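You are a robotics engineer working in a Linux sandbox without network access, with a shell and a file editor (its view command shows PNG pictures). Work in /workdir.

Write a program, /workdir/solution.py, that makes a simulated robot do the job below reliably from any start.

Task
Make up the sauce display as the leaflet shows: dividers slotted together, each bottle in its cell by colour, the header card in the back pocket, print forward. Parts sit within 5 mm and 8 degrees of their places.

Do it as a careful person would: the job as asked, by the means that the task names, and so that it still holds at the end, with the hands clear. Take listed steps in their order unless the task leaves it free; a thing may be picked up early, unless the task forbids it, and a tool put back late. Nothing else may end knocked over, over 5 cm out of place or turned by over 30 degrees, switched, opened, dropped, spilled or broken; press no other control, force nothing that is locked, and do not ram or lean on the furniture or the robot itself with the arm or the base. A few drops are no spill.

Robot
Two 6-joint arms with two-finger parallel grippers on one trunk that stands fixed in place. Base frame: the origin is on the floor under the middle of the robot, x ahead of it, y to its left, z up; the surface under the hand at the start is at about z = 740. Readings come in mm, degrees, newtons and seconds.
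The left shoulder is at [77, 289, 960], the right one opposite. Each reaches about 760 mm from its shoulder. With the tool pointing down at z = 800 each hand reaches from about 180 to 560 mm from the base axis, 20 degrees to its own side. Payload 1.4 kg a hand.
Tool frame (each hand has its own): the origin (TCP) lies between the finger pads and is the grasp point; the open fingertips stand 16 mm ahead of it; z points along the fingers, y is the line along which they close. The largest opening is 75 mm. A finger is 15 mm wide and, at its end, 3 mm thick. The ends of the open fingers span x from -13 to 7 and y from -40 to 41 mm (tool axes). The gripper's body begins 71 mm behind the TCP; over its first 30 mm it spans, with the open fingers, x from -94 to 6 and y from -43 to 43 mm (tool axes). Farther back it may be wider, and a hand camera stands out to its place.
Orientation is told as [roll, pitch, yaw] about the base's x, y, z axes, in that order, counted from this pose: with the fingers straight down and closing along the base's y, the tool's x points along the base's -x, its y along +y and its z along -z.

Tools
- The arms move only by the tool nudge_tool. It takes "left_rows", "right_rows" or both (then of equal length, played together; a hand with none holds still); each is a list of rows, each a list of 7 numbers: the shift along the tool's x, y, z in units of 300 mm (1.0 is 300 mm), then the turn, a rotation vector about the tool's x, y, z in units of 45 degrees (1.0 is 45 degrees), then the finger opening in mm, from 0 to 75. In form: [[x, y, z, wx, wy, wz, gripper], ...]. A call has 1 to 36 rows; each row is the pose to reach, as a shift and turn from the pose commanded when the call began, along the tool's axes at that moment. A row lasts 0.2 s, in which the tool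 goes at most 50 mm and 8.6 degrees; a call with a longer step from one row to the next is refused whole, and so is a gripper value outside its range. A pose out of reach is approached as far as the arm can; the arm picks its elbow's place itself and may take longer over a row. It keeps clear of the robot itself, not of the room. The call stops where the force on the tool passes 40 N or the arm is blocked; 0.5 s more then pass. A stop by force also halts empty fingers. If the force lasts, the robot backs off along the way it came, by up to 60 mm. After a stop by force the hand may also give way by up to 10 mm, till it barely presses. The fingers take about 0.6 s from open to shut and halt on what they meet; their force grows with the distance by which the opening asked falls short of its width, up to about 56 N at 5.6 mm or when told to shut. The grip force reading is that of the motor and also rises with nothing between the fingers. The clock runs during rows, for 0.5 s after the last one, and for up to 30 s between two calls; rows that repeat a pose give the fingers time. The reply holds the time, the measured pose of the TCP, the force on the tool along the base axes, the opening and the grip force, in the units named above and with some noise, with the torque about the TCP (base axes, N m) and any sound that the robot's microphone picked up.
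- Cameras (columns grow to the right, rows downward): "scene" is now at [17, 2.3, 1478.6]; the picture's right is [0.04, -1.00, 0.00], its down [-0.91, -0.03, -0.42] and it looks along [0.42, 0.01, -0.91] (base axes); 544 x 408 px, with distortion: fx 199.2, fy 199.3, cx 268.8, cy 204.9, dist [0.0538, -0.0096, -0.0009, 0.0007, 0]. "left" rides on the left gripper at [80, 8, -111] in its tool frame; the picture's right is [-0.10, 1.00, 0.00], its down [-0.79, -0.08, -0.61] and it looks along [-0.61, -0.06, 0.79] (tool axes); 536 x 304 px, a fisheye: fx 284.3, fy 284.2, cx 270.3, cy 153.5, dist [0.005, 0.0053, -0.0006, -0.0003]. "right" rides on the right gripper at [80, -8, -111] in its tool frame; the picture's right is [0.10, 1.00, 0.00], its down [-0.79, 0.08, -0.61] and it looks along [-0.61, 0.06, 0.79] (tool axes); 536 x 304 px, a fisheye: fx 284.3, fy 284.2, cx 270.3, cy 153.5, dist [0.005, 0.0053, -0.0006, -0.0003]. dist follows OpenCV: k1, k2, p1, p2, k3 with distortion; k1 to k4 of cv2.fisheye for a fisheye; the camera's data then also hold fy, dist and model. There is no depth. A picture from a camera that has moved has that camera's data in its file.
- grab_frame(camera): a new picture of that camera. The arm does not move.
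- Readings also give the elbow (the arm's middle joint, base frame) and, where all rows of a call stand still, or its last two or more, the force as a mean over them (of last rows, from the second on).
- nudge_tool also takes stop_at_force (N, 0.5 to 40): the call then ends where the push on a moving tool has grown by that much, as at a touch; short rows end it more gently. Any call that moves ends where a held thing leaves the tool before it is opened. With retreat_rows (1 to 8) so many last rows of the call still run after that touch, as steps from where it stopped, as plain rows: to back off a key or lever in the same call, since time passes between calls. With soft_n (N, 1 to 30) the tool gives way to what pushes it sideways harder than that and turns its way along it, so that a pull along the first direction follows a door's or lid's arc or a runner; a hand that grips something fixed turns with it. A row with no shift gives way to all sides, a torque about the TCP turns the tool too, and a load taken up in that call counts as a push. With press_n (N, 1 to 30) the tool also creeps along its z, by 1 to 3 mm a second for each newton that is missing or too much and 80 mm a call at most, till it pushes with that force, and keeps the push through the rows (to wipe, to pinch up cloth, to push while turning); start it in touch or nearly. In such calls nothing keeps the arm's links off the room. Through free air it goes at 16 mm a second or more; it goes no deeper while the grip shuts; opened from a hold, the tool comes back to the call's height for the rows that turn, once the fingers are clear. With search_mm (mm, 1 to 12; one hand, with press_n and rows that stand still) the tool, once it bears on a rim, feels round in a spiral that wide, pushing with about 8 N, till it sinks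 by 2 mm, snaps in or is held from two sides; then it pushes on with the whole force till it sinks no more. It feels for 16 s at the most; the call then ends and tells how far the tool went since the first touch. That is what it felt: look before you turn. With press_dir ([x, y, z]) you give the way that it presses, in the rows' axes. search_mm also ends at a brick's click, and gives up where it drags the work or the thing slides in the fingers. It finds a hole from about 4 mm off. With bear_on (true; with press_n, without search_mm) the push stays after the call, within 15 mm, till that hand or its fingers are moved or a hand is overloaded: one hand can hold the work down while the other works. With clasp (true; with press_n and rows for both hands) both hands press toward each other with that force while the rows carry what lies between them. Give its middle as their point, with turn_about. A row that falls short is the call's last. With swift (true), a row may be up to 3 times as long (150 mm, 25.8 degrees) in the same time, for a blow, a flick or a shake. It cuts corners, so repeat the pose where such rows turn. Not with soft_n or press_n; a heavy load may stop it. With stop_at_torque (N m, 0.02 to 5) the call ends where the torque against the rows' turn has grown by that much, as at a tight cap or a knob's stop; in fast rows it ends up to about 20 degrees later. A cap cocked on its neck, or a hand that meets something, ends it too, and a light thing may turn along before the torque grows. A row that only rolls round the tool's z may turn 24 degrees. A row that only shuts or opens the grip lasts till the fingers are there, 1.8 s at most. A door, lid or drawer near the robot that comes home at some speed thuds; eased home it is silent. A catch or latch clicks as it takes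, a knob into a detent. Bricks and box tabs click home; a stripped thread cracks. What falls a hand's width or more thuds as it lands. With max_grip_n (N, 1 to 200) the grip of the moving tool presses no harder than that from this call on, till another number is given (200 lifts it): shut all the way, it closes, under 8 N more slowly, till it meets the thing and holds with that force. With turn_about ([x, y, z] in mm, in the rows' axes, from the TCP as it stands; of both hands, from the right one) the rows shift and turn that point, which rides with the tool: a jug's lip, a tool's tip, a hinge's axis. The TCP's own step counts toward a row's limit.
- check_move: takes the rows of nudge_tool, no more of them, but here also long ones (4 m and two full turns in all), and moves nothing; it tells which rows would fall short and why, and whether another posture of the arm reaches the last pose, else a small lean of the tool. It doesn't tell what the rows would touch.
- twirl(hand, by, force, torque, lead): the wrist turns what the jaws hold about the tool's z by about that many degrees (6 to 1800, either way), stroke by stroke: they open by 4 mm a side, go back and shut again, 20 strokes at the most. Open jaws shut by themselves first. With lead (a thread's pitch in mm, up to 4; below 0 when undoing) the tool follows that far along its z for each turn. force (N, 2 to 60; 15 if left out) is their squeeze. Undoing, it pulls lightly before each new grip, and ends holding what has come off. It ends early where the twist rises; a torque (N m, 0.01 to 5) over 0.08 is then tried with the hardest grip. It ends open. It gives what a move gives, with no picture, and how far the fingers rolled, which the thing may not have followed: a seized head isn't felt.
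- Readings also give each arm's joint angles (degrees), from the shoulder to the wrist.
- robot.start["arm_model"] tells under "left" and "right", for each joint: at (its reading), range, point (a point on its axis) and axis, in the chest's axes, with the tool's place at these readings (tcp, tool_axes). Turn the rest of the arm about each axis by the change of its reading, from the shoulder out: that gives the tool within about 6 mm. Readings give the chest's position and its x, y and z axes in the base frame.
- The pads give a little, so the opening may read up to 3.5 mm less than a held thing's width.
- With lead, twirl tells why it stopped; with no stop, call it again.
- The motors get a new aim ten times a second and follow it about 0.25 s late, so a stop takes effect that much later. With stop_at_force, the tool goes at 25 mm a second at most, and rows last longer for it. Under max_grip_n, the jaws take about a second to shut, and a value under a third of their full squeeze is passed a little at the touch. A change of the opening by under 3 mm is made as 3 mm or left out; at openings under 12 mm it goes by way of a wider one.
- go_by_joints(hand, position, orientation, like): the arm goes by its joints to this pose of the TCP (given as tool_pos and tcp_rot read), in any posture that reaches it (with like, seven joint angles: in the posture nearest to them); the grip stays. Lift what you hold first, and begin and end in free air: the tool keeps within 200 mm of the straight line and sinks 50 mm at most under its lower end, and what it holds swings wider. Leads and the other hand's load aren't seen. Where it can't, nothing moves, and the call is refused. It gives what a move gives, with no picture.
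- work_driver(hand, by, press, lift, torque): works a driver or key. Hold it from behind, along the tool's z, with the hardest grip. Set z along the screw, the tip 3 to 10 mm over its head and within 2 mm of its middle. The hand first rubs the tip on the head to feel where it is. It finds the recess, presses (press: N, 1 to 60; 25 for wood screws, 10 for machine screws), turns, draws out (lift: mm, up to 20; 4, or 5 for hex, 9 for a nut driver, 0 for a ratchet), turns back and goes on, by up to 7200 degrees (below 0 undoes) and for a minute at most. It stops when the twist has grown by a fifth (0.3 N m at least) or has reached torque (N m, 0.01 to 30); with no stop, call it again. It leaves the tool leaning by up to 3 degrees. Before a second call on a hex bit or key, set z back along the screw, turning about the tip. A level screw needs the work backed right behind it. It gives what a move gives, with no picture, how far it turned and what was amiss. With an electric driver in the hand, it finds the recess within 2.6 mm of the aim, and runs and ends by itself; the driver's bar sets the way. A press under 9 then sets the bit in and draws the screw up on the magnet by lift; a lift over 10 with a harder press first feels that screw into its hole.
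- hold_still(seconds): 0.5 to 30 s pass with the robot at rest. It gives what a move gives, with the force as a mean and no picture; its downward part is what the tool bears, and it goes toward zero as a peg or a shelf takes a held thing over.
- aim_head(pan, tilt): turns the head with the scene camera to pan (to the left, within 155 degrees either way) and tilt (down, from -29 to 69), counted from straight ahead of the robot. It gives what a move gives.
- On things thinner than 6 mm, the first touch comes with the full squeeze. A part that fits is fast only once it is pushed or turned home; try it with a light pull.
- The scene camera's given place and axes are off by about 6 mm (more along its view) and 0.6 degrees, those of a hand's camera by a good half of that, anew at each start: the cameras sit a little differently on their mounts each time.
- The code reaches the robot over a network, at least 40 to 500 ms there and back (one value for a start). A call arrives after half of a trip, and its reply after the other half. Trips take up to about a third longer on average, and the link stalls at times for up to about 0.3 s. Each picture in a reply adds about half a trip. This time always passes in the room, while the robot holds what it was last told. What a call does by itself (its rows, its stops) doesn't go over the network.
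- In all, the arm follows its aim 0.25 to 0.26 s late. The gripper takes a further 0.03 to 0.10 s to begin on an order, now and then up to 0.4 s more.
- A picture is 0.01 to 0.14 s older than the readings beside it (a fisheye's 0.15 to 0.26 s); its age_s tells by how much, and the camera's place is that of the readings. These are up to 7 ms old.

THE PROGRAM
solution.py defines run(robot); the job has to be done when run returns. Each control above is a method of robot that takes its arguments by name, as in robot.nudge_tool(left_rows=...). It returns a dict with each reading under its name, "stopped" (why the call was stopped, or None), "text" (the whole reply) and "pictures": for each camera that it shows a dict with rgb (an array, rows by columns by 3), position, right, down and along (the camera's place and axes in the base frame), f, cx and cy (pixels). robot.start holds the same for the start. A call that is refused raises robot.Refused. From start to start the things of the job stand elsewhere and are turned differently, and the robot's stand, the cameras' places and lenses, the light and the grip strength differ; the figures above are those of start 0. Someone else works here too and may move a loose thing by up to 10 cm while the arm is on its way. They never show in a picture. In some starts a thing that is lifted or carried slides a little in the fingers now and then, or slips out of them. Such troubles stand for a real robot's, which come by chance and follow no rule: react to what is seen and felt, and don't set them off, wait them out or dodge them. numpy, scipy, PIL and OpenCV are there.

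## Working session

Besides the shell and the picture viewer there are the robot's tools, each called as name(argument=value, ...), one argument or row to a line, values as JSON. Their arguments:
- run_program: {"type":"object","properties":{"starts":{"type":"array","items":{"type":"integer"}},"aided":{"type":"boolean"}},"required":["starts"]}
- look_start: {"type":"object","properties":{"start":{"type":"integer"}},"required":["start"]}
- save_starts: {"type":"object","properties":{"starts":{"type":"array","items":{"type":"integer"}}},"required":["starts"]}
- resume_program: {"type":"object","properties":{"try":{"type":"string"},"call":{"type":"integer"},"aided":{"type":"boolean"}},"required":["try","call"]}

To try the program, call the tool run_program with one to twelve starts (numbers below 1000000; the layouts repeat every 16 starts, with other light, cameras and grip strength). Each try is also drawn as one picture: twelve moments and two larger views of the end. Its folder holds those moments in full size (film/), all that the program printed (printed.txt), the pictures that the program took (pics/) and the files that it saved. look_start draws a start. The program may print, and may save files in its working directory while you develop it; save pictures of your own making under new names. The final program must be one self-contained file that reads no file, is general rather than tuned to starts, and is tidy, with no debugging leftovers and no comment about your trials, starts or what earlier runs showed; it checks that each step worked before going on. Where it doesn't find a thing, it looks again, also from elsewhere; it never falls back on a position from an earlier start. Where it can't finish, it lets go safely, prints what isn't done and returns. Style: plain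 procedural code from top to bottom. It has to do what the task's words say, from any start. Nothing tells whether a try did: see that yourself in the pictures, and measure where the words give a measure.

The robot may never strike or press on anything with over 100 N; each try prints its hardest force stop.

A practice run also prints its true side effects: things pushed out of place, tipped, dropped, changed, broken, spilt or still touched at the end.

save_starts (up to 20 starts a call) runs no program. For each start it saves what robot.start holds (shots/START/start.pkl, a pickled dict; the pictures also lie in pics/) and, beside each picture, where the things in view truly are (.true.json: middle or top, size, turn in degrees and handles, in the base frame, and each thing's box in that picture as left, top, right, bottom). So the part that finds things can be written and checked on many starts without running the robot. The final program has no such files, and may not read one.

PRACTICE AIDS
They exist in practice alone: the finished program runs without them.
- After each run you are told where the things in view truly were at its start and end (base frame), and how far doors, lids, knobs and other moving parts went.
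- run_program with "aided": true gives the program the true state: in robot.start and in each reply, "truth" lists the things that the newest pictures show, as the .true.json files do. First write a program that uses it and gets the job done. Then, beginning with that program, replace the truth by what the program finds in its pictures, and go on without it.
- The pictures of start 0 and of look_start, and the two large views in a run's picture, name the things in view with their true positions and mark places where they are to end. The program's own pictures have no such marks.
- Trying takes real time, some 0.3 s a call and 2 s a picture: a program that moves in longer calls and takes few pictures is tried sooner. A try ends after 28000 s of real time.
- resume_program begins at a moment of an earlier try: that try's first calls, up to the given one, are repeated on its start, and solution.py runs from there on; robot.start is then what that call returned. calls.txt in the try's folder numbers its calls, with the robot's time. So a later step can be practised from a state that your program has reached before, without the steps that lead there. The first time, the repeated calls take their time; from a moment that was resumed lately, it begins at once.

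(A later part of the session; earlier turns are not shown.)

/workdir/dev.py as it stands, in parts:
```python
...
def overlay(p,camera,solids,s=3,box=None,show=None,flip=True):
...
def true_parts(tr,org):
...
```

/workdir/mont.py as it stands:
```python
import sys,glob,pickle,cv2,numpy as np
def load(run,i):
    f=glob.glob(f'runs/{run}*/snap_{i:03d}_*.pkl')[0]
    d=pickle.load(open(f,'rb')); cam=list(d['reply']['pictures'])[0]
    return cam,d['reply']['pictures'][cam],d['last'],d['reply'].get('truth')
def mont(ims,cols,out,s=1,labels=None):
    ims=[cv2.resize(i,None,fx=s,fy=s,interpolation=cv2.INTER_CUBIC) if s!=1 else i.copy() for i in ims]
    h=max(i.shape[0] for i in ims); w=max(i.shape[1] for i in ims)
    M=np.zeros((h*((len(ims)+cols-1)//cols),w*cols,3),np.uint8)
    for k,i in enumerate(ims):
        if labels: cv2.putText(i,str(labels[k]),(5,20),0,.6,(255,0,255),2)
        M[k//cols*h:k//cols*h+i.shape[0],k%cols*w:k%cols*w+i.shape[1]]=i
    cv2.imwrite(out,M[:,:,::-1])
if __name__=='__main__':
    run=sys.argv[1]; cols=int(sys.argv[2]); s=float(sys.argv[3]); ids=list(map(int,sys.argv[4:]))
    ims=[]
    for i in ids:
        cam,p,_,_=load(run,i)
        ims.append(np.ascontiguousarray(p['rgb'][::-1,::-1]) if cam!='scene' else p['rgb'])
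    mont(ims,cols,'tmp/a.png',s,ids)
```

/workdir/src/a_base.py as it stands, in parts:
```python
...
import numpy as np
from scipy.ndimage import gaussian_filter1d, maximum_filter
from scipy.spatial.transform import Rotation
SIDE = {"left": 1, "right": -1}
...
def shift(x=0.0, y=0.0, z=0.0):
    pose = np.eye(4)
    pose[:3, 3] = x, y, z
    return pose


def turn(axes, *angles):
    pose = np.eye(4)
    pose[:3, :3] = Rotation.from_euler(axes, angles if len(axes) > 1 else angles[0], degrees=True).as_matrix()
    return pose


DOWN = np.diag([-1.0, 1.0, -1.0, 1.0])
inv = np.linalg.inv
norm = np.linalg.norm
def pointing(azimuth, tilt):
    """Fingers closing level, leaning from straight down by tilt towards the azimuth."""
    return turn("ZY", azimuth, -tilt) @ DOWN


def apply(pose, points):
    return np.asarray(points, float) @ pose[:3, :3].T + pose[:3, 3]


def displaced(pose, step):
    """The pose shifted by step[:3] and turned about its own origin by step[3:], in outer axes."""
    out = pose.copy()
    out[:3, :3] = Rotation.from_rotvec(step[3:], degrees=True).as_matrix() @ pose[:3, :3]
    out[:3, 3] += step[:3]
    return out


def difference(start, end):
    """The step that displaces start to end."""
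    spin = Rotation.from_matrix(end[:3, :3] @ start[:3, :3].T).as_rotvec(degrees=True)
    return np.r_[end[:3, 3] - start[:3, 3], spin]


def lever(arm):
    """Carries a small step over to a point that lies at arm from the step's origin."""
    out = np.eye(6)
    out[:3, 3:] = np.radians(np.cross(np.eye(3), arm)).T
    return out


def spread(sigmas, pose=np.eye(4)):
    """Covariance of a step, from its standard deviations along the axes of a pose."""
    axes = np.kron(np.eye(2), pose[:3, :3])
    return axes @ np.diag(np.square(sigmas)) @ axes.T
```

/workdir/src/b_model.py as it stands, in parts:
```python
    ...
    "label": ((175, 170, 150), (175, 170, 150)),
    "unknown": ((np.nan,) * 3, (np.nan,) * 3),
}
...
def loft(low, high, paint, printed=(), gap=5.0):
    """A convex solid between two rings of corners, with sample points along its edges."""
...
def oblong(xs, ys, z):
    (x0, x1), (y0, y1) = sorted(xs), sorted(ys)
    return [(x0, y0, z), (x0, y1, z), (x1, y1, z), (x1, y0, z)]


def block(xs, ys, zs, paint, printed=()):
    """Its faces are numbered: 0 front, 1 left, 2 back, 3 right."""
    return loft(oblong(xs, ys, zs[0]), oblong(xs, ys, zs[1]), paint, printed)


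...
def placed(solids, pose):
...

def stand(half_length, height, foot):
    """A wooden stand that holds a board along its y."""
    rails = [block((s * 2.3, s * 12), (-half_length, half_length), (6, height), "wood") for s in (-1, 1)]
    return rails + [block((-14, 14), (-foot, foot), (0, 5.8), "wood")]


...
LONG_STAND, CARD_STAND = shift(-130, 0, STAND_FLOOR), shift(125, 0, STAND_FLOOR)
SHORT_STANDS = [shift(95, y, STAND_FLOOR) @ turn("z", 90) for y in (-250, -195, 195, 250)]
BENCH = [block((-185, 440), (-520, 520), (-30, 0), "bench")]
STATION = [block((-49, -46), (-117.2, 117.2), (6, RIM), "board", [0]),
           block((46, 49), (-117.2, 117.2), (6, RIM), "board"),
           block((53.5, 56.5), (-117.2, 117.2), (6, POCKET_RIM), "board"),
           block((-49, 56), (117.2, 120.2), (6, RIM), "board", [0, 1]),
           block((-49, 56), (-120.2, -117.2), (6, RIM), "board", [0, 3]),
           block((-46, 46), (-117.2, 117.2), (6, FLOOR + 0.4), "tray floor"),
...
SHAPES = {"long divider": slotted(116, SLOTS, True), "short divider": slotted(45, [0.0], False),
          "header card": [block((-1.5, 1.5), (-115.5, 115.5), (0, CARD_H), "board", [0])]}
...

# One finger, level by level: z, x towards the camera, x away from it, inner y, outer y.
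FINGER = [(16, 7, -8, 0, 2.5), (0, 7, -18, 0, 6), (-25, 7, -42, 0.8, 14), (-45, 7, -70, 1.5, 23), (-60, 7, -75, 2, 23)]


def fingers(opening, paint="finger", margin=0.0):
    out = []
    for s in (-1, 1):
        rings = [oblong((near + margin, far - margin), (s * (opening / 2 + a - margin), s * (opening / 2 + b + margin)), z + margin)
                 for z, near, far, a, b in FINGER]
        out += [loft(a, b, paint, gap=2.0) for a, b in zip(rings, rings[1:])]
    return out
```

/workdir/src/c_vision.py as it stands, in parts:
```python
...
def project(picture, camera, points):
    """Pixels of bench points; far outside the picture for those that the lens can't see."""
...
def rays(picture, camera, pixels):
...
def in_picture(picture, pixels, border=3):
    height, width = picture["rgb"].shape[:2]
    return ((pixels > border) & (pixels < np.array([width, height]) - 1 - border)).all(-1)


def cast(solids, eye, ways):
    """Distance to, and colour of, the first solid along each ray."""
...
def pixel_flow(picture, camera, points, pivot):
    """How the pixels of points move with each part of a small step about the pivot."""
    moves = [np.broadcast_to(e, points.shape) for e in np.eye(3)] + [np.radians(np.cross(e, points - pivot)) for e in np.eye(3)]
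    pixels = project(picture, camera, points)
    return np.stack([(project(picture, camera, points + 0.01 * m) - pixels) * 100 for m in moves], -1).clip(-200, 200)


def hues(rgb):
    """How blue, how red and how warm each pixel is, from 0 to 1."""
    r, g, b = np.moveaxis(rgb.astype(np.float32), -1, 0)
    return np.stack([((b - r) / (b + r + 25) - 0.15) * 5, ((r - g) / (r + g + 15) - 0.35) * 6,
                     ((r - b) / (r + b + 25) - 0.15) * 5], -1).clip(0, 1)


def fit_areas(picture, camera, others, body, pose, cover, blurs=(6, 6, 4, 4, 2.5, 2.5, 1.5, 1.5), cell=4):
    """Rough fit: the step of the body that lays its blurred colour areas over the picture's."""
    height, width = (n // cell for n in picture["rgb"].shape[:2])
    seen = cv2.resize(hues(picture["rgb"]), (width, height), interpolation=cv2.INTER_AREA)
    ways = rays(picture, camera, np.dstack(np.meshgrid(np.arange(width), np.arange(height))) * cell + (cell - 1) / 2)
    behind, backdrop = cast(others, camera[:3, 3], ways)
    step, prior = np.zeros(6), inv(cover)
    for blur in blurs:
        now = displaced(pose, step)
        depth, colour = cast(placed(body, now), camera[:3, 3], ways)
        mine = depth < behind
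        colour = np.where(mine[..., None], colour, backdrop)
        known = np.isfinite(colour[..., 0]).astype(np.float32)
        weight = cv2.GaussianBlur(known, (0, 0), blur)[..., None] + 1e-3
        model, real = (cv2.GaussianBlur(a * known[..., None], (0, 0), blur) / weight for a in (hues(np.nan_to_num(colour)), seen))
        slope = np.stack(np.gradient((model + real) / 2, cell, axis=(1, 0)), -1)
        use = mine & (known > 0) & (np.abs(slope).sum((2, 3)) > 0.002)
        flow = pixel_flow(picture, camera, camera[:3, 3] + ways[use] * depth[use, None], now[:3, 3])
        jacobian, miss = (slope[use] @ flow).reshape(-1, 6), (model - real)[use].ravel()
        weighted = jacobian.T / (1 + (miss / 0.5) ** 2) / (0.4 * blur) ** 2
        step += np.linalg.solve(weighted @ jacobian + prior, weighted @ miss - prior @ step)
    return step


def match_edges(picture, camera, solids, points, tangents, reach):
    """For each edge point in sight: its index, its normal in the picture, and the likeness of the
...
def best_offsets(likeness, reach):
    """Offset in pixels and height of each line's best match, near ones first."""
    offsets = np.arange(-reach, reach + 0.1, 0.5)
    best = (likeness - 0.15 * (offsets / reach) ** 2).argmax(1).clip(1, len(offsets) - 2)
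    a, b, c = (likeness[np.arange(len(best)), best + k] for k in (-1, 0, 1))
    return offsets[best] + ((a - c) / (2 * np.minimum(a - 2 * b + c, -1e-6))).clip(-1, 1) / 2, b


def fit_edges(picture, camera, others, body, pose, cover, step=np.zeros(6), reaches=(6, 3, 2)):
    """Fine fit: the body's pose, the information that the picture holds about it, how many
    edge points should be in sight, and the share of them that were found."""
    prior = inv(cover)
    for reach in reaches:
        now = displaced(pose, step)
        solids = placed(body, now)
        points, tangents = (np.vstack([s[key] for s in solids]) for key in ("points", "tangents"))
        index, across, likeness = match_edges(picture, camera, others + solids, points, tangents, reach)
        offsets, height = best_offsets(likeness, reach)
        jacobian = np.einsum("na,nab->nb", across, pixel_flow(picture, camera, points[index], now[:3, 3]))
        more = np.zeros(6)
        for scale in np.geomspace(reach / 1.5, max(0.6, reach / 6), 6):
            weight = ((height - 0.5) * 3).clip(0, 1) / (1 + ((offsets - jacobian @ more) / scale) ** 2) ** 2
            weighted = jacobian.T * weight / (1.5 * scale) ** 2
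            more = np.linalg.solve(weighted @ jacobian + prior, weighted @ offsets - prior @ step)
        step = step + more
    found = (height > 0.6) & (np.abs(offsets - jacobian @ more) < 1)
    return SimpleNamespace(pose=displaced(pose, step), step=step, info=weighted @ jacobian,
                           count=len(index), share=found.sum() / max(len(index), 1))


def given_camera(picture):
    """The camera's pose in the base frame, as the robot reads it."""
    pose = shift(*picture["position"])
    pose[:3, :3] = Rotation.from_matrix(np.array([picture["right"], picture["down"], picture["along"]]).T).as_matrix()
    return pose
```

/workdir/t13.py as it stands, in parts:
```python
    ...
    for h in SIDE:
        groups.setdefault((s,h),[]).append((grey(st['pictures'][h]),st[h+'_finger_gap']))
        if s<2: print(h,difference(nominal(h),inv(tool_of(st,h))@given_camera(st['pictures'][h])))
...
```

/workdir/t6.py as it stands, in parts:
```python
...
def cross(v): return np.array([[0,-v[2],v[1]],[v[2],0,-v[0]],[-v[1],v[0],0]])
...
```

```bash
cd /workdir && python3 - <<'EOF'
s=open('src/a_base.py').read()
old=s[s.index('def turn('):s.index('DOWN = ')]
s=s.replace(old,'''def turn(axis, angle):
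    cos, sin = np.cos(np.radians(angle)), np.sin(np.radians(angle))
    i, j = {"x": (1, 2), "y": (2, 0), "z": (0, 1)}[axis]
    pose = np.eye(4)
    pose[i, i], pose[i, j], pose[j, i], pose[j, j] = cos, -sin, sin, cos
    return pose


''')
s=s.replace('return turn("ZY", azimuth, -tilt) @ DOWN','return turn("z", azimuth) @ turn("y", -tilt) @ DOWN')
s=s.replace('''def difference(''','''def motion(step, pivot):
    """The rigid motion that displaces things by a step about the pivot."""
    return displaced(shift(*pivot), step) @ shift(*-pivot)


def difference(''')
s=s.replace("from scipy.ndimage import gaussian_filter1d, maximum_filter","from scipy.ndimage import gaussian_filter1d")
open('src/a_base.py','w').write(s)

s=open('src/b_model.py').read()
s=s.replace('''    "unknown":''','''    "backdrop": ((130, 130, 130), (130, 130, 130)),
    "unknown":''')
s=s[:s.index('# One finger')]+'''# One finger, level by level: z, x towards the camera, x away from it, inner y, outer y.
FINGER = [(16, 6.8, -3.7, 0.1, 2.7), (7, 6.9, -11.9, 0, 4.2), (-11, 7, -29.2, 1, 7.4), (-50, 7.1, -61.9, 3.2, 23.5)]


def gripper(opening, paint="finger", margin=0.0):
    """The fingers in the tool frame, and the body behind them."""
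    out = [block((-95, 10), (-opening / 2 - 30, opening / 2 + 30), (-100, -47), "unknown"),
           block((-95, 10), (-60, 60), (-190, -66), "unknown")]
    for s in (-1, 1):
        rings = [oblong((near + margin, far - margin), (s * (opening / 2 + a - margin), s * (opening / 2 + b + margin)), z + margin)
                 for z, near, far, a, b in FINGER]
        out += [loft(a, b, paint, gap=2.0) for a, b in zip(rings, rings[1:])]
    return out


'''
s=s.replace('''def stand(''','''def edge_points(solids):
    return np.vstack([solid["points"] for solid in solids])


def stand(''')
open('src/b_model.py','w').write(s)

s=open('src/c_vision.py').read()
s=s.replace('''def fit_areas(picture, camera, others, body, pose, cover, blurs=(6, 6, 4, 4, 2.5, 2.5, 1.5, 1.5), cell=4):
    """Rough fit: the step of the body that lays its blurred colour areas over the picture's."""''','''def fit_areas(picture, camera, others, body, pivot, cover, blurs=(6, 6, 4, 4, 2.5, 2.5, 1.5, 1.5), cell=4):
    """Rough fit: the step about the pivot that lays the body's blurred colour areas over the picture's."""''')
s=s.replace('''        now = displaced(pose, step)
        depth, colour = cast(placed(body, now), camera[:3, 3], ways)''','''        depth, colour = cast(placed(body, motion(step, pivot)), camera[:3, 3], ways)''')
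s=s.replace("ways[use] * depth[use, None], now[:3, 3])","ways[use] * depth[use, None], pivot + step[:3])")
old=s[s.index('def fit_edges('):s.index('def given_camera')]
s=s.replace(old,'''def fit_edges(picture, camera, others, body, pivot, cover, step=np.zeros(6), reaches=(5, 3, 2)):
    """Fine fit: the body's step about the pivot, the information that the picture holds about it,
    how many edge points should be in sight, and the share of them that were found."""
    prior = inv(cover)
    for reach in reaches:
        solids = placed(body, motion(step, pivot))
        points, tangents = edge_points(solids), np.vstack([solid["tangents"] for solid in solids])
        index, across, likeness = match_edges(picture, camera, others + solids, points, tangents, reach)
        offsets, height = best_offsets(likeness, reach)
        jacobian = np.einsum("na,nab->nb", across, pixel_flow(picture, camera, points[index], pivot + step[:3]))
        more = np.zeros(6)
        for scale in np.geomspace(reach / 1.5, max(0.6, reach / 6), 6):
            weight = ((height - 0.5) * 3).clip(0, 1) / (1 + ((offsets - jacobian @ more) / scale) ** 2) ** 2
            weighted = jacobian.T * weight / (2 * scale) ** 2
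            more = np.linalg.solve(weighted @ jacobian + prior, weighted @ offsets - prior @ step)
        step = step + more
    found = (height > 0.6) & (np.abs(offsets - jacobian @ more) < 1)
    return SimpleNamespace(step=step, info=weighted @ jacobian, count=len(index), share=found.sum() / max(len(index), 1))


def fit(picture, camera, others, body, pivot, cover, enough):
    """The fine fit; if it finds too small a share of the edges, once more after a rough fit."""
    best = fit_edges(picture, camera, others, body, pivot, cover)
    if best.share < enough and best.count:
        step = fit_areas(picture, camera, others, body, pivot, cover)
        best = max(best, fit_edges(picture, camera, others, body, pivot, cover, step, (8, 5, 3, 2)), key=lambda f: f.share)
    return best


''')
open('src/c_vision.py','w').write(s)
EOF
cat > src/d_arm.py <<'EOF'
# ---------------------------------------------------------------- where the arms are

LINKS = [(shift(), "z"), (shift(20), "y"), (shift(z=264), "y"), (shift(245, 0, 60), "y"), (shift(74), "z"), (shift(), "x")]
FLANGE = shift(166.3, 0, -44) @ turn("y", 90)
UPPER_ARM, FOREARM, FOREARM_ANGLE = 264.0, np.hypot(245, 60), np.degrees(np.arctan2(245, 60))
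LIMITS = np.array([(-120, 120), (-88, 118), (8 - FOREARM_ANGLE, 85), (-88, 88), (-88, 88), (-118, 118)])

# How large the errors of an arm may be: of the base's place, of the tool's place on the wrist, of each
# joint's zero, its sag under load, its play under load, its scale, and a remainder that holds only nearby.
ERROR_SIZES = np.r_[10, 10, 6, 0.2, 0.2, 0.8, 2, 2, 2, 0.5, 0.5, 0.5,
                    [2.0] * 6, [0.7] * 6, [0.15] * 6, [0.3] * 6, 0.1, 0.08, 0.08, 0.12, 0.12, 0.12]


def shoulder(hand):
    return shift(60, 300 * SIDE[hand], 960)


def link_frames(hand, joints):
    """The frame of each joint and then the tool's, in the base frame."""
    frames = [shoulder(hand)]
    for (offset, axis), angle in zip(LINKS, joints):
        frames.append(frames[-1] @ offset @ turn(axis, angle))
    return np.array(frames[1:] + [frames[-1] @ FLANGE])


def joints_for(hand, tool):
    """The joint angles for a tool pose in the base frame. Out of reach, the elbow is past its limit."""
    wrist = inv(shoulder(hand)) @ tool @ inv(FLANGE)
    swing = np.degrees(np.arctan2(wrist[1, 3], wrist[0, 3]))
    wrist = turn("z", -swing) @ wrist
    pitch, yaw = np.arctan2(-wrist[2, 0], wrist[0, 0]), np.arcsin(wrist[1, 0].clip(-1, 1))
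    roll = np.arctan2(-wrist[1, 2], wrist[1, 1])
    out, up = wrist[0, 3] - 20 - 74 * np.cos(pitch), wrist[2, 3] + 74 * np.sin(pitch)
    bend = np.arccos(np.clip((out ** 2 + up ** 2 - UPPER_ARM ** 2 - FOREARM ** 2) / (2 * UPPER_ARM * FOREARM), -1, 1))
    lean = np.degrees(np.arctan2(out, up) - np.arctan2(FOREARM * np.sin(bend), UPPER_ARM + FOREARM * np.cos(bend)))
    elbow = np.degrees(bend) - FOREARM_ANGLE
    return np.array([swing, lean, elbow, np.degrees(pitch) - lean - elbow, np.degrees(yaw), np.degrees(roll)])


def joint_room(joints):
    return np.minimum(joints - LIMITS[:, 0], LIMITS[:, 1] - joints)


def error_basis(job, arm, joints):
    """The tool pose that these joint readings stand for, and how each error displaces it."""
    frames = job.base @ link_frames(arm.hand, joints)
    tool, origins = frames[-1], frames[:6, :3, 3]
    axes = frames[np.arange(6), :3, [2, 1, 1, 1, 2, 0]]
    by_joint = np.vstack([np.radians(np.cross(axes, tool[:3, 3] - origins)).T, axes.T])
    weights = ((apply(tool, (-44, 0, -100)), 0.8, 6), (origins[3], 0.9, 3), (origins[2], 1.2, 2))
    load = sum(mass * (np.arange(6) < borne) * np.cross(at - origins, axes)[:, 2] for at, mass, borne in weights) / 100
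    gains = (1, load, np.tanh(load / 0.05), np.radians(joints), 1)
    return tool, np.hstack([lever(tool[:3, 3]), np.kron(np.eye(2), tool[:3, :3])] + [by_joint * gain for gain in gains])


def tool_pose(job, arm, joints=None):
    """Where the tool truly is, now or at the given joint readings."""
    tool, basis = error_basis(job, arm, arm.joints if joints is None else joints)
    return displaced(tool, basis @ arm.errors)


def tool_doubt(job, arm):
    basis = error_basis(job, arm, arm.joints)[1]
    return basis @ arm.cover @ basis.T


def reading_for(job, arm, goal):
    """What the tool pose will read when the tool is truly at the goal."""
    reading = inv(job.base) @ goal
    for _ in range(3):
        basis = error_basis(job, arm, joints_for(arm.hand, reading))[1]
        reading = inv(job.base) @ displaced(goal, -basis @ arm.errors)
    return reading


def joints_at(job, arm, goal):
    return joints_for(arm.hand, reading_for(job, arm, goal))


def learn(job, arm, step, info):
    """Takes in that a picture shows the tool displaced by a step from where it was thought to be."""
    basis = error_basis(job, arm, arm.joints)[1]
    gain = arm.cover @ basis.T
    arm.errors = arm.errors + gain @ np.linalg.solve(basis @ gain, step)
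    arm.cover = arm.cover - gain @ info @ np.linalg.solve(np.eye(6) + basis @ gain @ info, gain.T)
    arm.cover = (arm.cover + arm.cover.T) / 2


def take_readings(job, reply):
    for hand, arm in job.arms.items():
        roll, pitch, yaw = reply[hand + "_tcp_rot"]
        arm.reading = shift(*reply[hand + "_tool_pos"]) @ turn("z", yaw) @ turn("y", pitch) @ turn("x", roll) @ DOWN
        arm.gap = reply[hand + "_finger_gap"]
        joints = joints_for(hand, arm.reading)
        kept = np.r_[np.ones(len(ERROR_SIZES) - 6), np.exp(-0.02 - np.abs(joints - arm.joints) / 10 - norm(joints - arm.joints) / 30)]
        arm.errors = arm.errors * kept
        arm.cover = arm.cover * np.outer(kept, kept) + np.diag((1 - kept ** 2) * ERROR_SIZES ** 2)
        arm.joints = joints


def new_arm(hand):
    mount = shift(80, 8 * SIDE[hand], -111) @ turn("z", 90 + 5.6 * SIDE[hand]) @ turn("x", -37.8)
    return SimpleNamespace(hand=hand, mount=mount, joints=np.zeros(6), opening=75.0, load=None, grip=None,
                           errors=np.zeros(len(ERROR_SIZES)), cover=np.diag(ERROR_SIZES ** 2))


EOF
cat > t16.py <<'EOF'
from dev import *
def nominal(h):
    s=SIDE[h]; m=shift(80,8*s,-111); m[:3,:3]=Rotation.from_matrix(np.array([[-.098*s,.995,0],[-.787,-.077*s,-.613],[-.61,-.06*s,.79]]).T).as_matrix(); return m
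for h in SIDE: print(difference(nominal(h),new_arm(h).mount))
st=pickle.load(open('shots/0/start.pkl','rb'))
job=SimpleNamespace(base=np.eye(4),arms={h:new_arm(h) for h in SIDE}); take_readings(job,st)
for h,a in job.arms.items(): print(a.joints,st[h+'_joint angles'],difference(link_frames(h,a.joints)[-1],a.reading))
t=time.time()
for i in range(100): joints_at(job,a,a.reading)
print((time.time()-t)*10,'ms')
EOF
python3 t16.py; sed -n 1,60p t5.py
```

```text
[ 0.    0.    0.   -0.01 -0.01 -0.01]
[ 0.    0.    0.    0.01 -0.01  0.01]
[-32.94  18.96  -6.36  77.1    0.08 -32.74] [33.0, 19.0, 0.0, 83.6, 77.1, 90.1, 32.7] [ 0.  0.  0. -0. -0.  0.]
[-32.95   4.83  -1.04  85.64  -0.7  -32.85] [-32.9, 4.8, 0.0, 89.0, 85.6, 90.7, -32.9] [ 0.  0.  0. -0. -0. -0.]
0.8676433563232422 ms
import os; os.environ['OMP_NUM_THREADS']='1'; os.environ['OPENBLAS_NUM_THREADS']='1'
from model0 import *
import pickle,sys
g=pickle.load(open('tmp/ba.pkl','rb'))[0]; g['px0']=g['px1']
def job(s):
    D=pickle.load(open(f'runs/006_start{s}/log.pkl','rb')); tr=D['start']['truth']
    x0,y0,_=[t for t in tr if t['name']=='long divider'][0]['centre']; org=np.array([x0+133,y0,740])
    tr={tuple(t['centre']) for e in D['log'] for t in e['r']['truth'] if 'bottle' in t['name']}
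    S=model(g,[bottle(t[0]-org[0],t[1]-org[1]) for t in tr]); C=np.diag([15,15,15,3,3,3.])**2; out=[]; last={}
    for e in D['log']:
        p=e['pic']; o_=dict(h=e['h'],cmd=e['cmd'],r=e['r'])
        if p:
            R,o=campose(p); m=gmask(e['h']); d=coarse(p,R,o-org,S,m,C,last.get(e['h'])); d,f=fine(p,R,o-org,S,m,C,d,(8,5,3,2))
            if f['good']>.6: last[e['h']]=d
            o_.update(d=d,H=f['H'],good=f['good'],n=f['n'],R=R,o=o)
        out.append(o_)
    pickle.dump((out,D['start']),open(f'tmp/err{s}.pkl','wb'))
    print(s,np.sort([o['good'] for o in out if 'good' in o])[[0,1,2,5,20,48,-1]]*100)
from multiprocessing import Pool
Pool(2).map(job,[12,2,13])
```

```bash
cd /workdir && cat > src/e_look.py <<'EOF'
# ---------------------------------------------------------------- looking

def is_bottle(part):
    return part.kind in LEAFLET_ROW


def solids_of(parts):
    return [solid for part in parts for solid in placed(SHAPES[part.kind], part.pose)]


def all_but(job, *parts):
    return [other for other in job.parts if not any(other is part for part in parts)]


def hand_masks(job, looking=None):
    """The grippers, as things that hide what lies behind them."""
    return [solid for arm in job.arms.values()
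            for solid in placed(gripper(arm.gap, "unknown", 1 if arm is looking else 4), tool_pose(job, arm))]


def landmarks(job):
    """The solids whose places are known well enough to place a camera by, and the other parts' solids."""
    marks = [part for part in job.parts if not is_bottle(part) and part.settled]
    return BENCH + STATION + solids_of(marks), solids_of(all_but(job, *marks))


def grab(job, camera):
    return job.robot.grab_frame(camera=camera)["pictures"][camera]


def look(job, arm):
    """Takes a picture with the hand's camera, and learns from it where the hand truly is."""
    picture, tool = grab(job, arm.hand), tool_pose(job, arm)
    marks, rest = landmarks(job)
    found = fit(picture, tool @ arm.mount, rest + hand_masks(job, arm), marks, tool[:3, 3], tool_doubt(job, arm), 0.7)
    sure = found.count >= 40 and found.share > 0.55
    if sure:
        learn(job, arm, inv(motion(found.step, tool[:3, 3])) @ tool, found.info)
    return SimpleNamespace(picture=picture, camera=tool_pose(job, arm) @ arm.mount, arm=arm, sure=sure)


def fit_part(job, view, part, cover, enough=0.4):
    """Moves the part to where the view shows it. Gives the covariance that remains, or None if it isn't there."""
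    others = BENCH + STATION + solids_of(all_but(job, part)) + hand_masks(job, view.arm)
    pivot = apply(part.pose, (0, 0, HEIGHTS[part.kind] / 2))
    found = fit(view.picture, view.camera, others, solids_of([part]), pivot, cover, enough + 0.15)
    if found.count < 15 or found.share < enough:
        return None
    part.pose = motion(found.step, pivot) @ part.pose
    return inv(inv(cover) + found.info)


def fit_mount(job, arm, cover):
    """Corrects the camera's place on the gripper from the outline of the fingers."""
    picture = grab(job, arm.hand)
    picture = dict(picture, rgb=np.repeat(picture["rgb"].max(2, keepdims=True), 3, 2).clip(0, 130))
    backdrop = [block((-3000, 3000), (-3000, 3000), (150, 160), "backdrop"), block((-210, -200), (-3000, 3000), (-3000, 3000), "backdrop")]
    pivot = arm.mount[:3, 3]
    found = fit_edges(picture, arm.mount, backdrop, gripper(arm.gap), pivot, cover, reaches=(18, 14, 8, 4, 2))
    if found.share < 0.6:
        return None
    arm.mount = inv(motion(found.step, pivot)) @ arm.mount
    return inv(inv(cover) + found.info)


def pixel_grid(picture):
    height, width = picture["rgb"].shape[:2]
    return np.dstack(np.meshgrid(np.arange(width), np.arange(height))).astype(float)


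def sample(image, pixels):
    """The image's values at an n by m array of pixels, zero outside."""
    return cv2.remap(image, pixels.astype(np.float32), None, cv2.INTER_LINEAR)


def search_station(job, picture):
    """Tries the station's colour pattern all over the bench: the best guess of job.base."""
    camera, middle = shift(z=-BENCH_Z) @ given_camera(picture), shift(500)
    ways = rays(picture, camera, pixel_grid(picture)[::4, ::4].reshape(-1, 2))
    depth, colours = cast(placed(landmarks(job)[0], middle), camera[:3, 3], ways)
    points = camera[:3, 3] + ways * depth[:, None] - middle[:3, 3]
    near = (np.abs(points) < (200, 220, 200)).all(1)
    points, pattern = points[near], hues(colours[near]) - hues(colours[near]).mean(0)
    seen = cv2.GaussianBlur(hues(picture["rgb"]), (0, 0), 2)
    spots = np.array([(x, y, 0) for x in range(300, 750, 15) for y in range(-300, 301, 15)])
    yaws = range(-30, 31, 10)
    scores = np.array([np.einsum("snc,nc->s", sample(seen, project(picture, camera, spots[:, None] + apply(turn("z", yaw), points))), pattern)
                       for yaw in yaws])
    yaw, spot = np.unravel_index(scores.argmax(), scores.shape)
    return inv(shift(*spots[spot]) @ shift(z=BENCH_Z) @ turn("z", yaws[yaw]))


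def place_scene_camera(job, picture):
    """The head camera's pose from the station in its picture, or None."""
    camera = job.base @ given_camera(picture)
    marks, rest = landmarks(job)
    back = lever(-camera[:3, 3])
    cover = back @ spread([6, 6, 9, 0.6, 0.6, 0.6], camera) @ back.T + spread([15, 15, 3, 0.1, 0.1, 4])
    step = fit_areas(picture, camera, rest, marks, np.zeros(3), cover, (3, 3, 2, 2, 1.2, 1.2), 2)
    found = fit_edges(picture, camera, rest + hand_masks(job), marks, np.zeros(3), cover, step, (3, 2, 2))
    return inv(motion(found.step, np.zeros(3))) @ camera if found.share > 0.5 else None


def sauce_colours(rgb):
    """How well each pixel goes with a red, a green and a yellow bottle, from 0 to 1."""
    hue, saturation, value = cv2.split(cv2.cvtColor(np.nan_to_num(rgb).astype(np.float32) / 255, cv2.COLOR_RGB2HSV))
    hue = (hue + 60) % 360 - 60
    bands = {"red": (-25, 16, 0.45), "green": (68, 150, 0.4), "yellow": (32, 62, 0.6)}
    return {colour: (np.minimum(hue - low, high - hue) / 6 + 0.5).clip(0, 1) * ((saturation - full) * 8 + 0.5).clip(0, 1)
            * ((value - 0.1) * 10).clip(0, 1) for colour, (low, high, full) in bands.items()}


def find_bottles(job, picture, camera):
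    """Tries the top of a bottle all over the bench, and gives the loose bottles that fit, best first."""
    spots = np.array([(x, y, 0.0) for x in range(-280, 320, 4) for y in range(-520, 521, 4) if abs(x) > 70 or abs(y) > 150])
    across = np.cross(spots - camera[:3, 3], (0, 0, 1))
    across /= norm(across, axis=1, keepdims=True)
    inside = [(0, 108), (-7, 106), (7, 106), (0, 95), (0, 82), (-10, 72), (10, 72), (-14, 64), (14, 64), (0, 68)]
    outside = [(-21, 108), (21, 108), (-29, 70), (29, 70), (0, 143)]
    aside, height = np.array(inside + outside, float).T
    points = spots[:, None] + across[:, None] * aside[:, None] + np.outer(height, (0, 0, 1))
    pixels, distance = project(picture, camera, points), norm(points - camera[:3, 3], axis=-1)
    signs = np.r_[np.ones(len(inside)), np.full(len(outside), -0.8)]
    seen = {colour: sample(image, pixels) for colour, image in sauce_colours(picture["rgb"]).items()}
    ways, solids = rays(picture, camera, pixel_grid(picture)), STATION + solids_of(job.parts)
    usable, found = {colour: in_picture(picture, pixels) * 1.0 for colour in seen}, []
    while len(found) < 2 * len(LEAFLET_ROW):
        depth, colours = cast(solids, camera[:3, 3], ways)
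        clear = sample(depth.astype(np.float32), pixels) > distance
        for colour, alike in sauce_colours(colours).items():
            usable[colour] *= clear * (1 - sample(cv2.dilate(alike, np.ones((3, 3))), pixels))
        scores = {colour: (seen[colour] * usable[colour]) @ signs / (usable[colour] @ (signs > 0) + 2) for colour in seen}
        colour = max(scores, key=lambda c: scores[c].max())
        if scores[colour].max() < 0.4:
            break
        best = spots[scores[colour].argmax()]
        near = norm(spots - best, axis=1)
        spot = np.average(spots, 0, (near < 20) * (scores[colour] - scores[colour].max() + 0.1).clip(0))
        found.append(SimpleNamespace(kind=colour, pose=shift(*spot), settled=True, done=False, score=scores[colour].max()))
        solids = solids_of(found[-1:])
        for weights in usable.values():
            weights[near < 38] = 0
    return found


EOF
python3 - <<'EOF'
s=open('/workdir/src/d_arm.py').read()
old=s[s.index('def learn('):s.index('def take_readings')]
s=s.replace(old,'''def learn(job, arm, seen, info):
    """Takes in that the best fit to a picture, which holds that much information, puts the tool at seen."""
    tool, basis = error_basis(job, arm, arm.joints)
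    gain = arm.cover @ basis.T
    arm.errors = arm.errors + gain @ np.linalg.solve(basis @ gain, difference(tool, seen) - basis @ arm.errors)
    arm.cover = arm.cover - gain @ info @ np.linalg.solve(np.eye(6) + basis @ gain @ info, gain.T)
    arm.cover = (arm.cover + arm.cover.T) / 2
    carry_load(job, arm)


def carry_load(job, arm):
    if arm.load:
        arm.load.pose = tool_pose(job, arm) @ arm.grip


''')
s=s.replace("        arm.joints = joints\n","        arm.joints = joints\n        carry_load(job, arm)\n")
open('/workdir/src/d_arm.py','w').write(s)
s=open('/workdir/src/b_model.py').read()
s=s.replace('''
# One finger''','''HEIGHTS = {"long divider": DIVIDER_H, "short divider": DIVIDER_H, "header card": CARD_H, **dict.fromkeys(LEAFLET_ROW, BOTTLE_H)}

# One finger''')
open('/workdir/src/b_model.py','w').write(s)
EOF
cat >> dev.py <<'EOF'
def mkjob():
    P=lambda k,T:SimpleNamespace(kind=k,pose=T,settled=True,done=False)
    return SimpleNamespace(base=np.eye(4),arms={h:new_arm(h) for h in SIDE},parts=[P('long divider',LONG_STAND),P('header card',CARD_STAND)]+[P('short divider',T) for T in SHORT_STANDS])
def truth_of(s):
    import json
    T={}
    for f in glob.glob(f'/workdir/shots/{s%16}/pics/*.true.json'):
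        for t in json.load(open(f))['things']: T[t['name'],tuple(t['centre'])]=t
    T=list(T.values()); x,y,_=[t for t in T if t['name']=='long divider'][0]['centre']
    return T,np.array([x+130,y,740.])
EOF
cat > t17.py <<'EOF'
from dev import *
ims=[]
for s in range(16):
    st=pickle.load(open(f'shots/{s}/start.pkl','rb')); T,org=truth_of(s); p=st['pictures']['scene']
    job=mkjob(); take_readings(job,st); t=time.time()
    job.base=search_station(job,p); t1=time.time()-t
    cam=place_scene_camera(job,p); t2=time.time()-t
    print(s,inv(job.base)[:3,3]-org,round(np.degrees(np.arctan2(job.base[0,1],job.base[0,0]))),end=' ')
    if cam is None: print('no cam'); continue
    print(difference(shift(*-org)@given_camera(p),cam),end=' ')
    F=find_bottles(job,p,cam); B=[(k,x) for k,x in true_parts(T,org) if k in LEAFLET_ROW]
    print(f'{t1:.1f} {t2:.1f} {time.time()-t:.1f}',len(B),'\n   ',' '.join(f"{f.kind[0]}{f.score:.2f}/{min([norm(x[:2,3]-f.pose[:2,3]) for k,x in B if k==f.kind]):.0f}" for f in F))
    if s in(2,6,8,14):
        im=overlay(p,cam,BENCH+STATION+solids_of(job.parts+F),3)
        for u in project(p,cam,np.array([(x,y,0.) for x in (-185,440) for y in range(-520,521,40)]+[(x,y,0.) for x in range(-185,441,40) for y in (-520,520)])): cv2.circle(im,tuple(int(a*3) for a in u),2,(255,0,0),-1)
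        c=project(p,cam,np.zeros(3))*3; ims.append(im[max(0,int(c[1])-260):int(c[1])+220,max(0,int(c[0])-500):int(c[0])+500])
mont(ims,2,'tmp/a.png',.85)
EOF
python3 t17.py
```

```text
0 [-15.   0.   0.] 0 [-0.76  1.12  2.35  0.17 -0.39 -0.34] Traceback (most recent call last):
  File "/workdir/t17.py", line 11, in <module>
    F=find_bottles(job,p,cam); B=[(k,x) for k,x in true_parts(T,org) if k in LEAFLET_ROW]
  File "/workdir/src/e_look.py", line 124, in find_bottles
    seen = {colour: sample(image, pixels) for colour, image in sauce_colours(picture["rgb"]).items()}
                    ~~~~~~^^^^^^^^^^^^^^^
  File "/workdir/src/e_look.py", line 73, in sample
    return cv2.remap(image, pixels.astype(np.float32), None, cv2.INTER_LINEAR)
           ~~~~~~~~~^^^^^^^^^^^^^^^^^^^^^^^^^^^^^^^^^^^^^^^^^^^^^^^^^^^^^^^^^^
cv2.error: OpenCV(4.12.0) /io/opencv/modules/imgproc/src/imgwarp.cpp:1713: error: (-215:Assertion failed) dst.cols < SHRT_MAX && dst.rows < SHRT_MAX && src.cols < SHRT_MAX && src.rows < SHRT_MAX in function 'remap'
```

View /workdir/tmp/a.png

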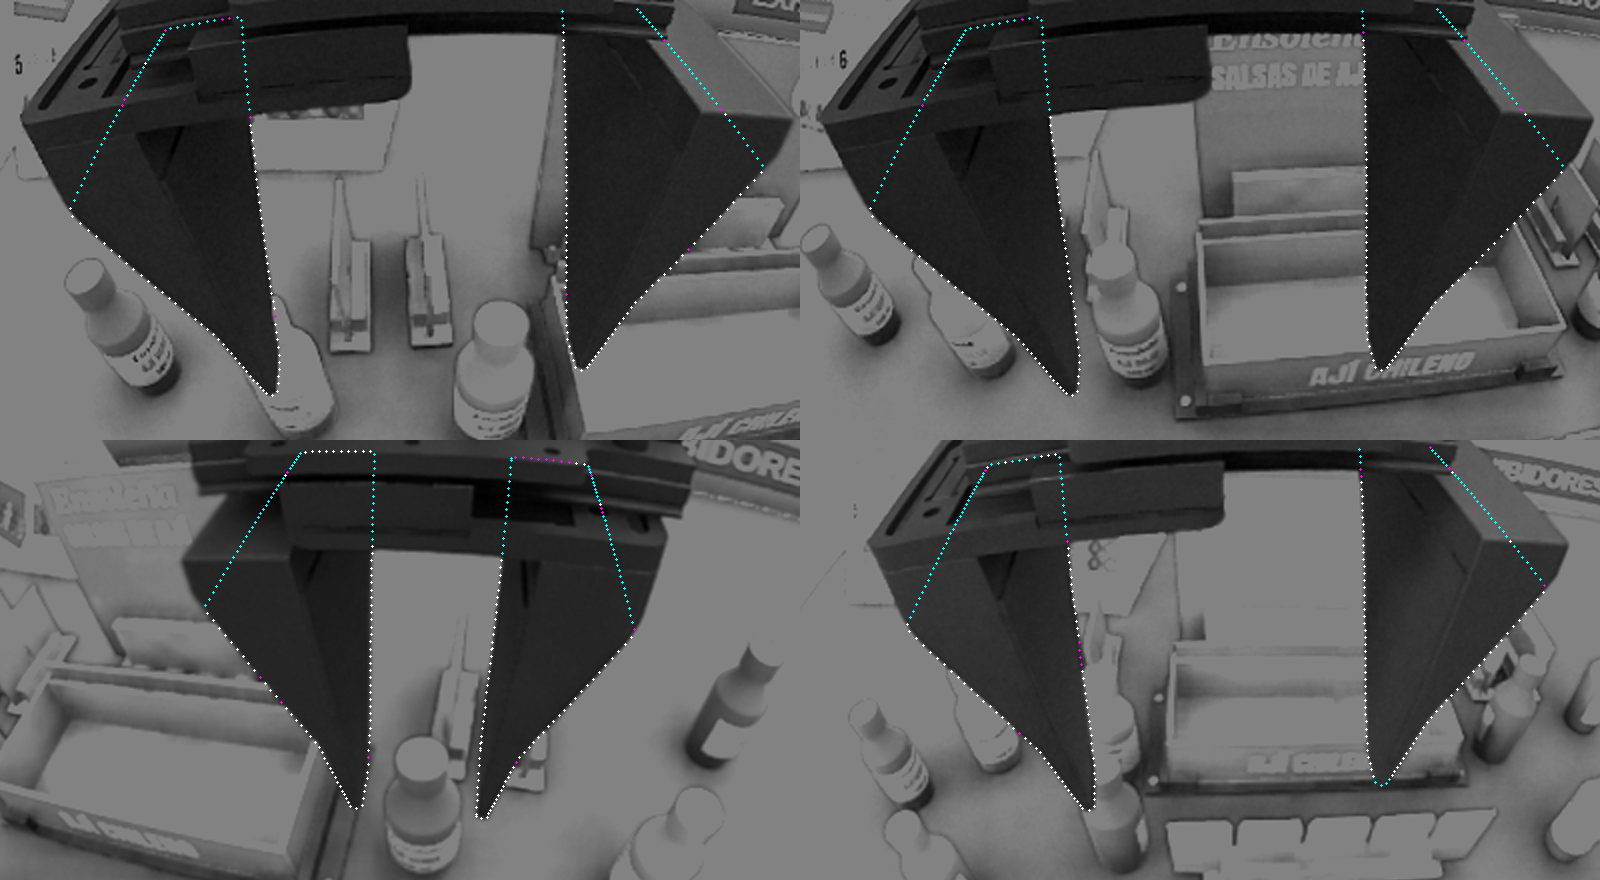

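```bash
cd /workdir && sed -i 's/range(-280, 320, 4) for y in range(-520, 521, 4)/range(-280, 320, 5) for y in range(-520, 521, 5)/' src/e_look.py && python3 t17.py
```

```text
0 [-15.   0.   0.] 0 [-0.76  1.12  2.35  0.17 -0.39 -0.34] 0.5 0.7 1.0 10 
    r0.83/2 r0.83/1 r0.83/2 g0.83/3 g0.83/1 g0.83/5 y0.83/7 y0.83/6 g0.82/6 r0.81/14
1 [ -5. -10.   0.] 0 [14.16  3.22 -7.64  0.27  0.34  0.24] 0.8 1.0 1.3 10 
    r0.83/2 r0.83/1 g0.83/3 g0.83/1 g0.83/4 y0.83/8 y0.83/7 y0.55/67 g0.54/41 y0.49/235
2 [10. -5.  0.] 0 [  4.9   -2.23 -14.28   0.21   0.19   0.14] 0.6 0.8 1.1 10 
    r0.83/2 r0.83/4 r0.83/1 g0.83/2 r0.83/3 g0.83/7 g0.82/4 y0.81/11 g0.81/4 y0.79/10
3 [10.  5.  0.] 0 [-3.93  2.86 -8.33 -0.    0.17 -0.18] 0.5 0.7 1.0 10 
    r0.83/1 g0.83/1 g0.83/4 g0.83/2 y0.83/7 r0.76/10 g0.56/51 y0.54/48 g0.54/45 y0.54/275
4 [0. 0. 0.] 0 [ 0.27 -0.64  1.26 -0.24 -0.17  0.07] 0.6 0.9 1.2 10 
    r0.83/3 r0.83/1 r0.83/1 g0.83/1 g0.83/7 r0.83/1 g0.83/4 g0.83/3 y0.82/14 y0.77/13
5 [10. 15.  0.] 0 [-2.51 -5.64 -2.38 -0.18 -0.07 -0.51] 0.4 0.6 0.9 10 
    r0.83/2 r0.83/3 r0.83/6 g0.83/3 g0.83/8 g0.83/3 y0.82/13 g0.82/4 y0.78/12 g0.58/44
6 [5. 0. 0.] 0 [-5.03 -2.03  0.86 -0.38  0.02  0.49] 0.4 0.6 0.8 10 
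    r0.83/4 r0.83/3 r0.83/3 r0.83/8 y0.83/15 g0.82/3 g0.82/5 g0.81/5 y0.80/12 g0.79/5
7 [10.  0.  0.] 0 [ 5.85  5.25 -1.17 -0.37  0.6   0.25] 0.5 0.7 1.0 10 
    r0.83/1 r0.83/2 r0.83/1 r0.83/6 g0.83/8 g0.83/5 g0.83/2 y0.83/12 g0.83/3 y0.83/14
8 [10.  0.  0.] 0 [-5.88  1.78  0.69 -0.4   0.1   0.47] 0.6 0.8 1.1 10 
    r0.83/3 r0.83/1 r0.83/0 g0.83/4 g0.83/4 g0.83/1 g0.83/6 y0.83/8 r0.65/3 g0.64/53
9 [ 10. -10.   0.] 0 [ 1.8   1.97 -6.19  0.42  0.1  -0.5 ] 0.5 0.8 1.1 10 
    r0.83/4 r0.83/4 r0.83/3 g0.83/5 g0.83/7 g0.83/1 g0.83/3 y0.81/17 y0.80/14 r0.76/1
10 [ 0. 15.  0.] 0 [ 6.14 -6.22  0.48 -0.19  0.28 -0.47] 0.8 1.0 1.3 10 
    r0.83/1 r0.83/2 r0.83/4 g0.83/3 g0.83/3 g0.83/5 y0.82/14 r0.72/25 r0.58/246 y0.54/198
11 [-5.  0.  0.] 0 [-0.14  7.32  3.17  0.38 -0.1  -0.54] 0.4 0.6 0.9 10 
    r0.83/1 r0.83/2 g0.83/1 r0.83/3 r0.83/7 y0.83/14 g0.83/6 g0.83/3 g0.82/4 y0.81/14
12 [0. 0. 0.] 0 [  6.48   0.48 -13.28  -0.25   0.16  -0.09] 0.6 0.8 1.1 10 
    r0.83/0 r0.83/2 g0.83/2 g0.83/5 y0.83/4 g0.57/13 r0.56/45 y0.56/2 r0.49/49
13 [25.  0.  0.] 0 [-16.04  -3.38  -4.62   0.14   0.21   0.01] 0.4 0.6 0.9 10 
    r0.83/2 r0.83/3 r0.83/2 g0.83/4 g0.83/7 g0.83/5 y0.80/12 y0.77/13 r0.76/26 g0.64/22
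14 [5. 5. 0.] 0 [-3.54 -4.28  0.25  0.2  -0.24 -0.28] 0.6 0.8 1.1 10 
    r0.83/1 r0.83/2 r0.83/2 g0.83/4 y0.83/9 g0.83/3 y0.81/6 r0.70/31 r0.54/60 r0.52/323
15 [0. 5. 0.] 0 [-4.44 -2.1   3.19  0.02 -0.27  0.67] 0.8 1.0 1.3 10 
    r0.83/0 r0.83/1 r0.83/2 g0.83/1 g0.83/4 g0.83/0 g0.83/4 y0.83/3 y0.83/5 r0.67/4
```

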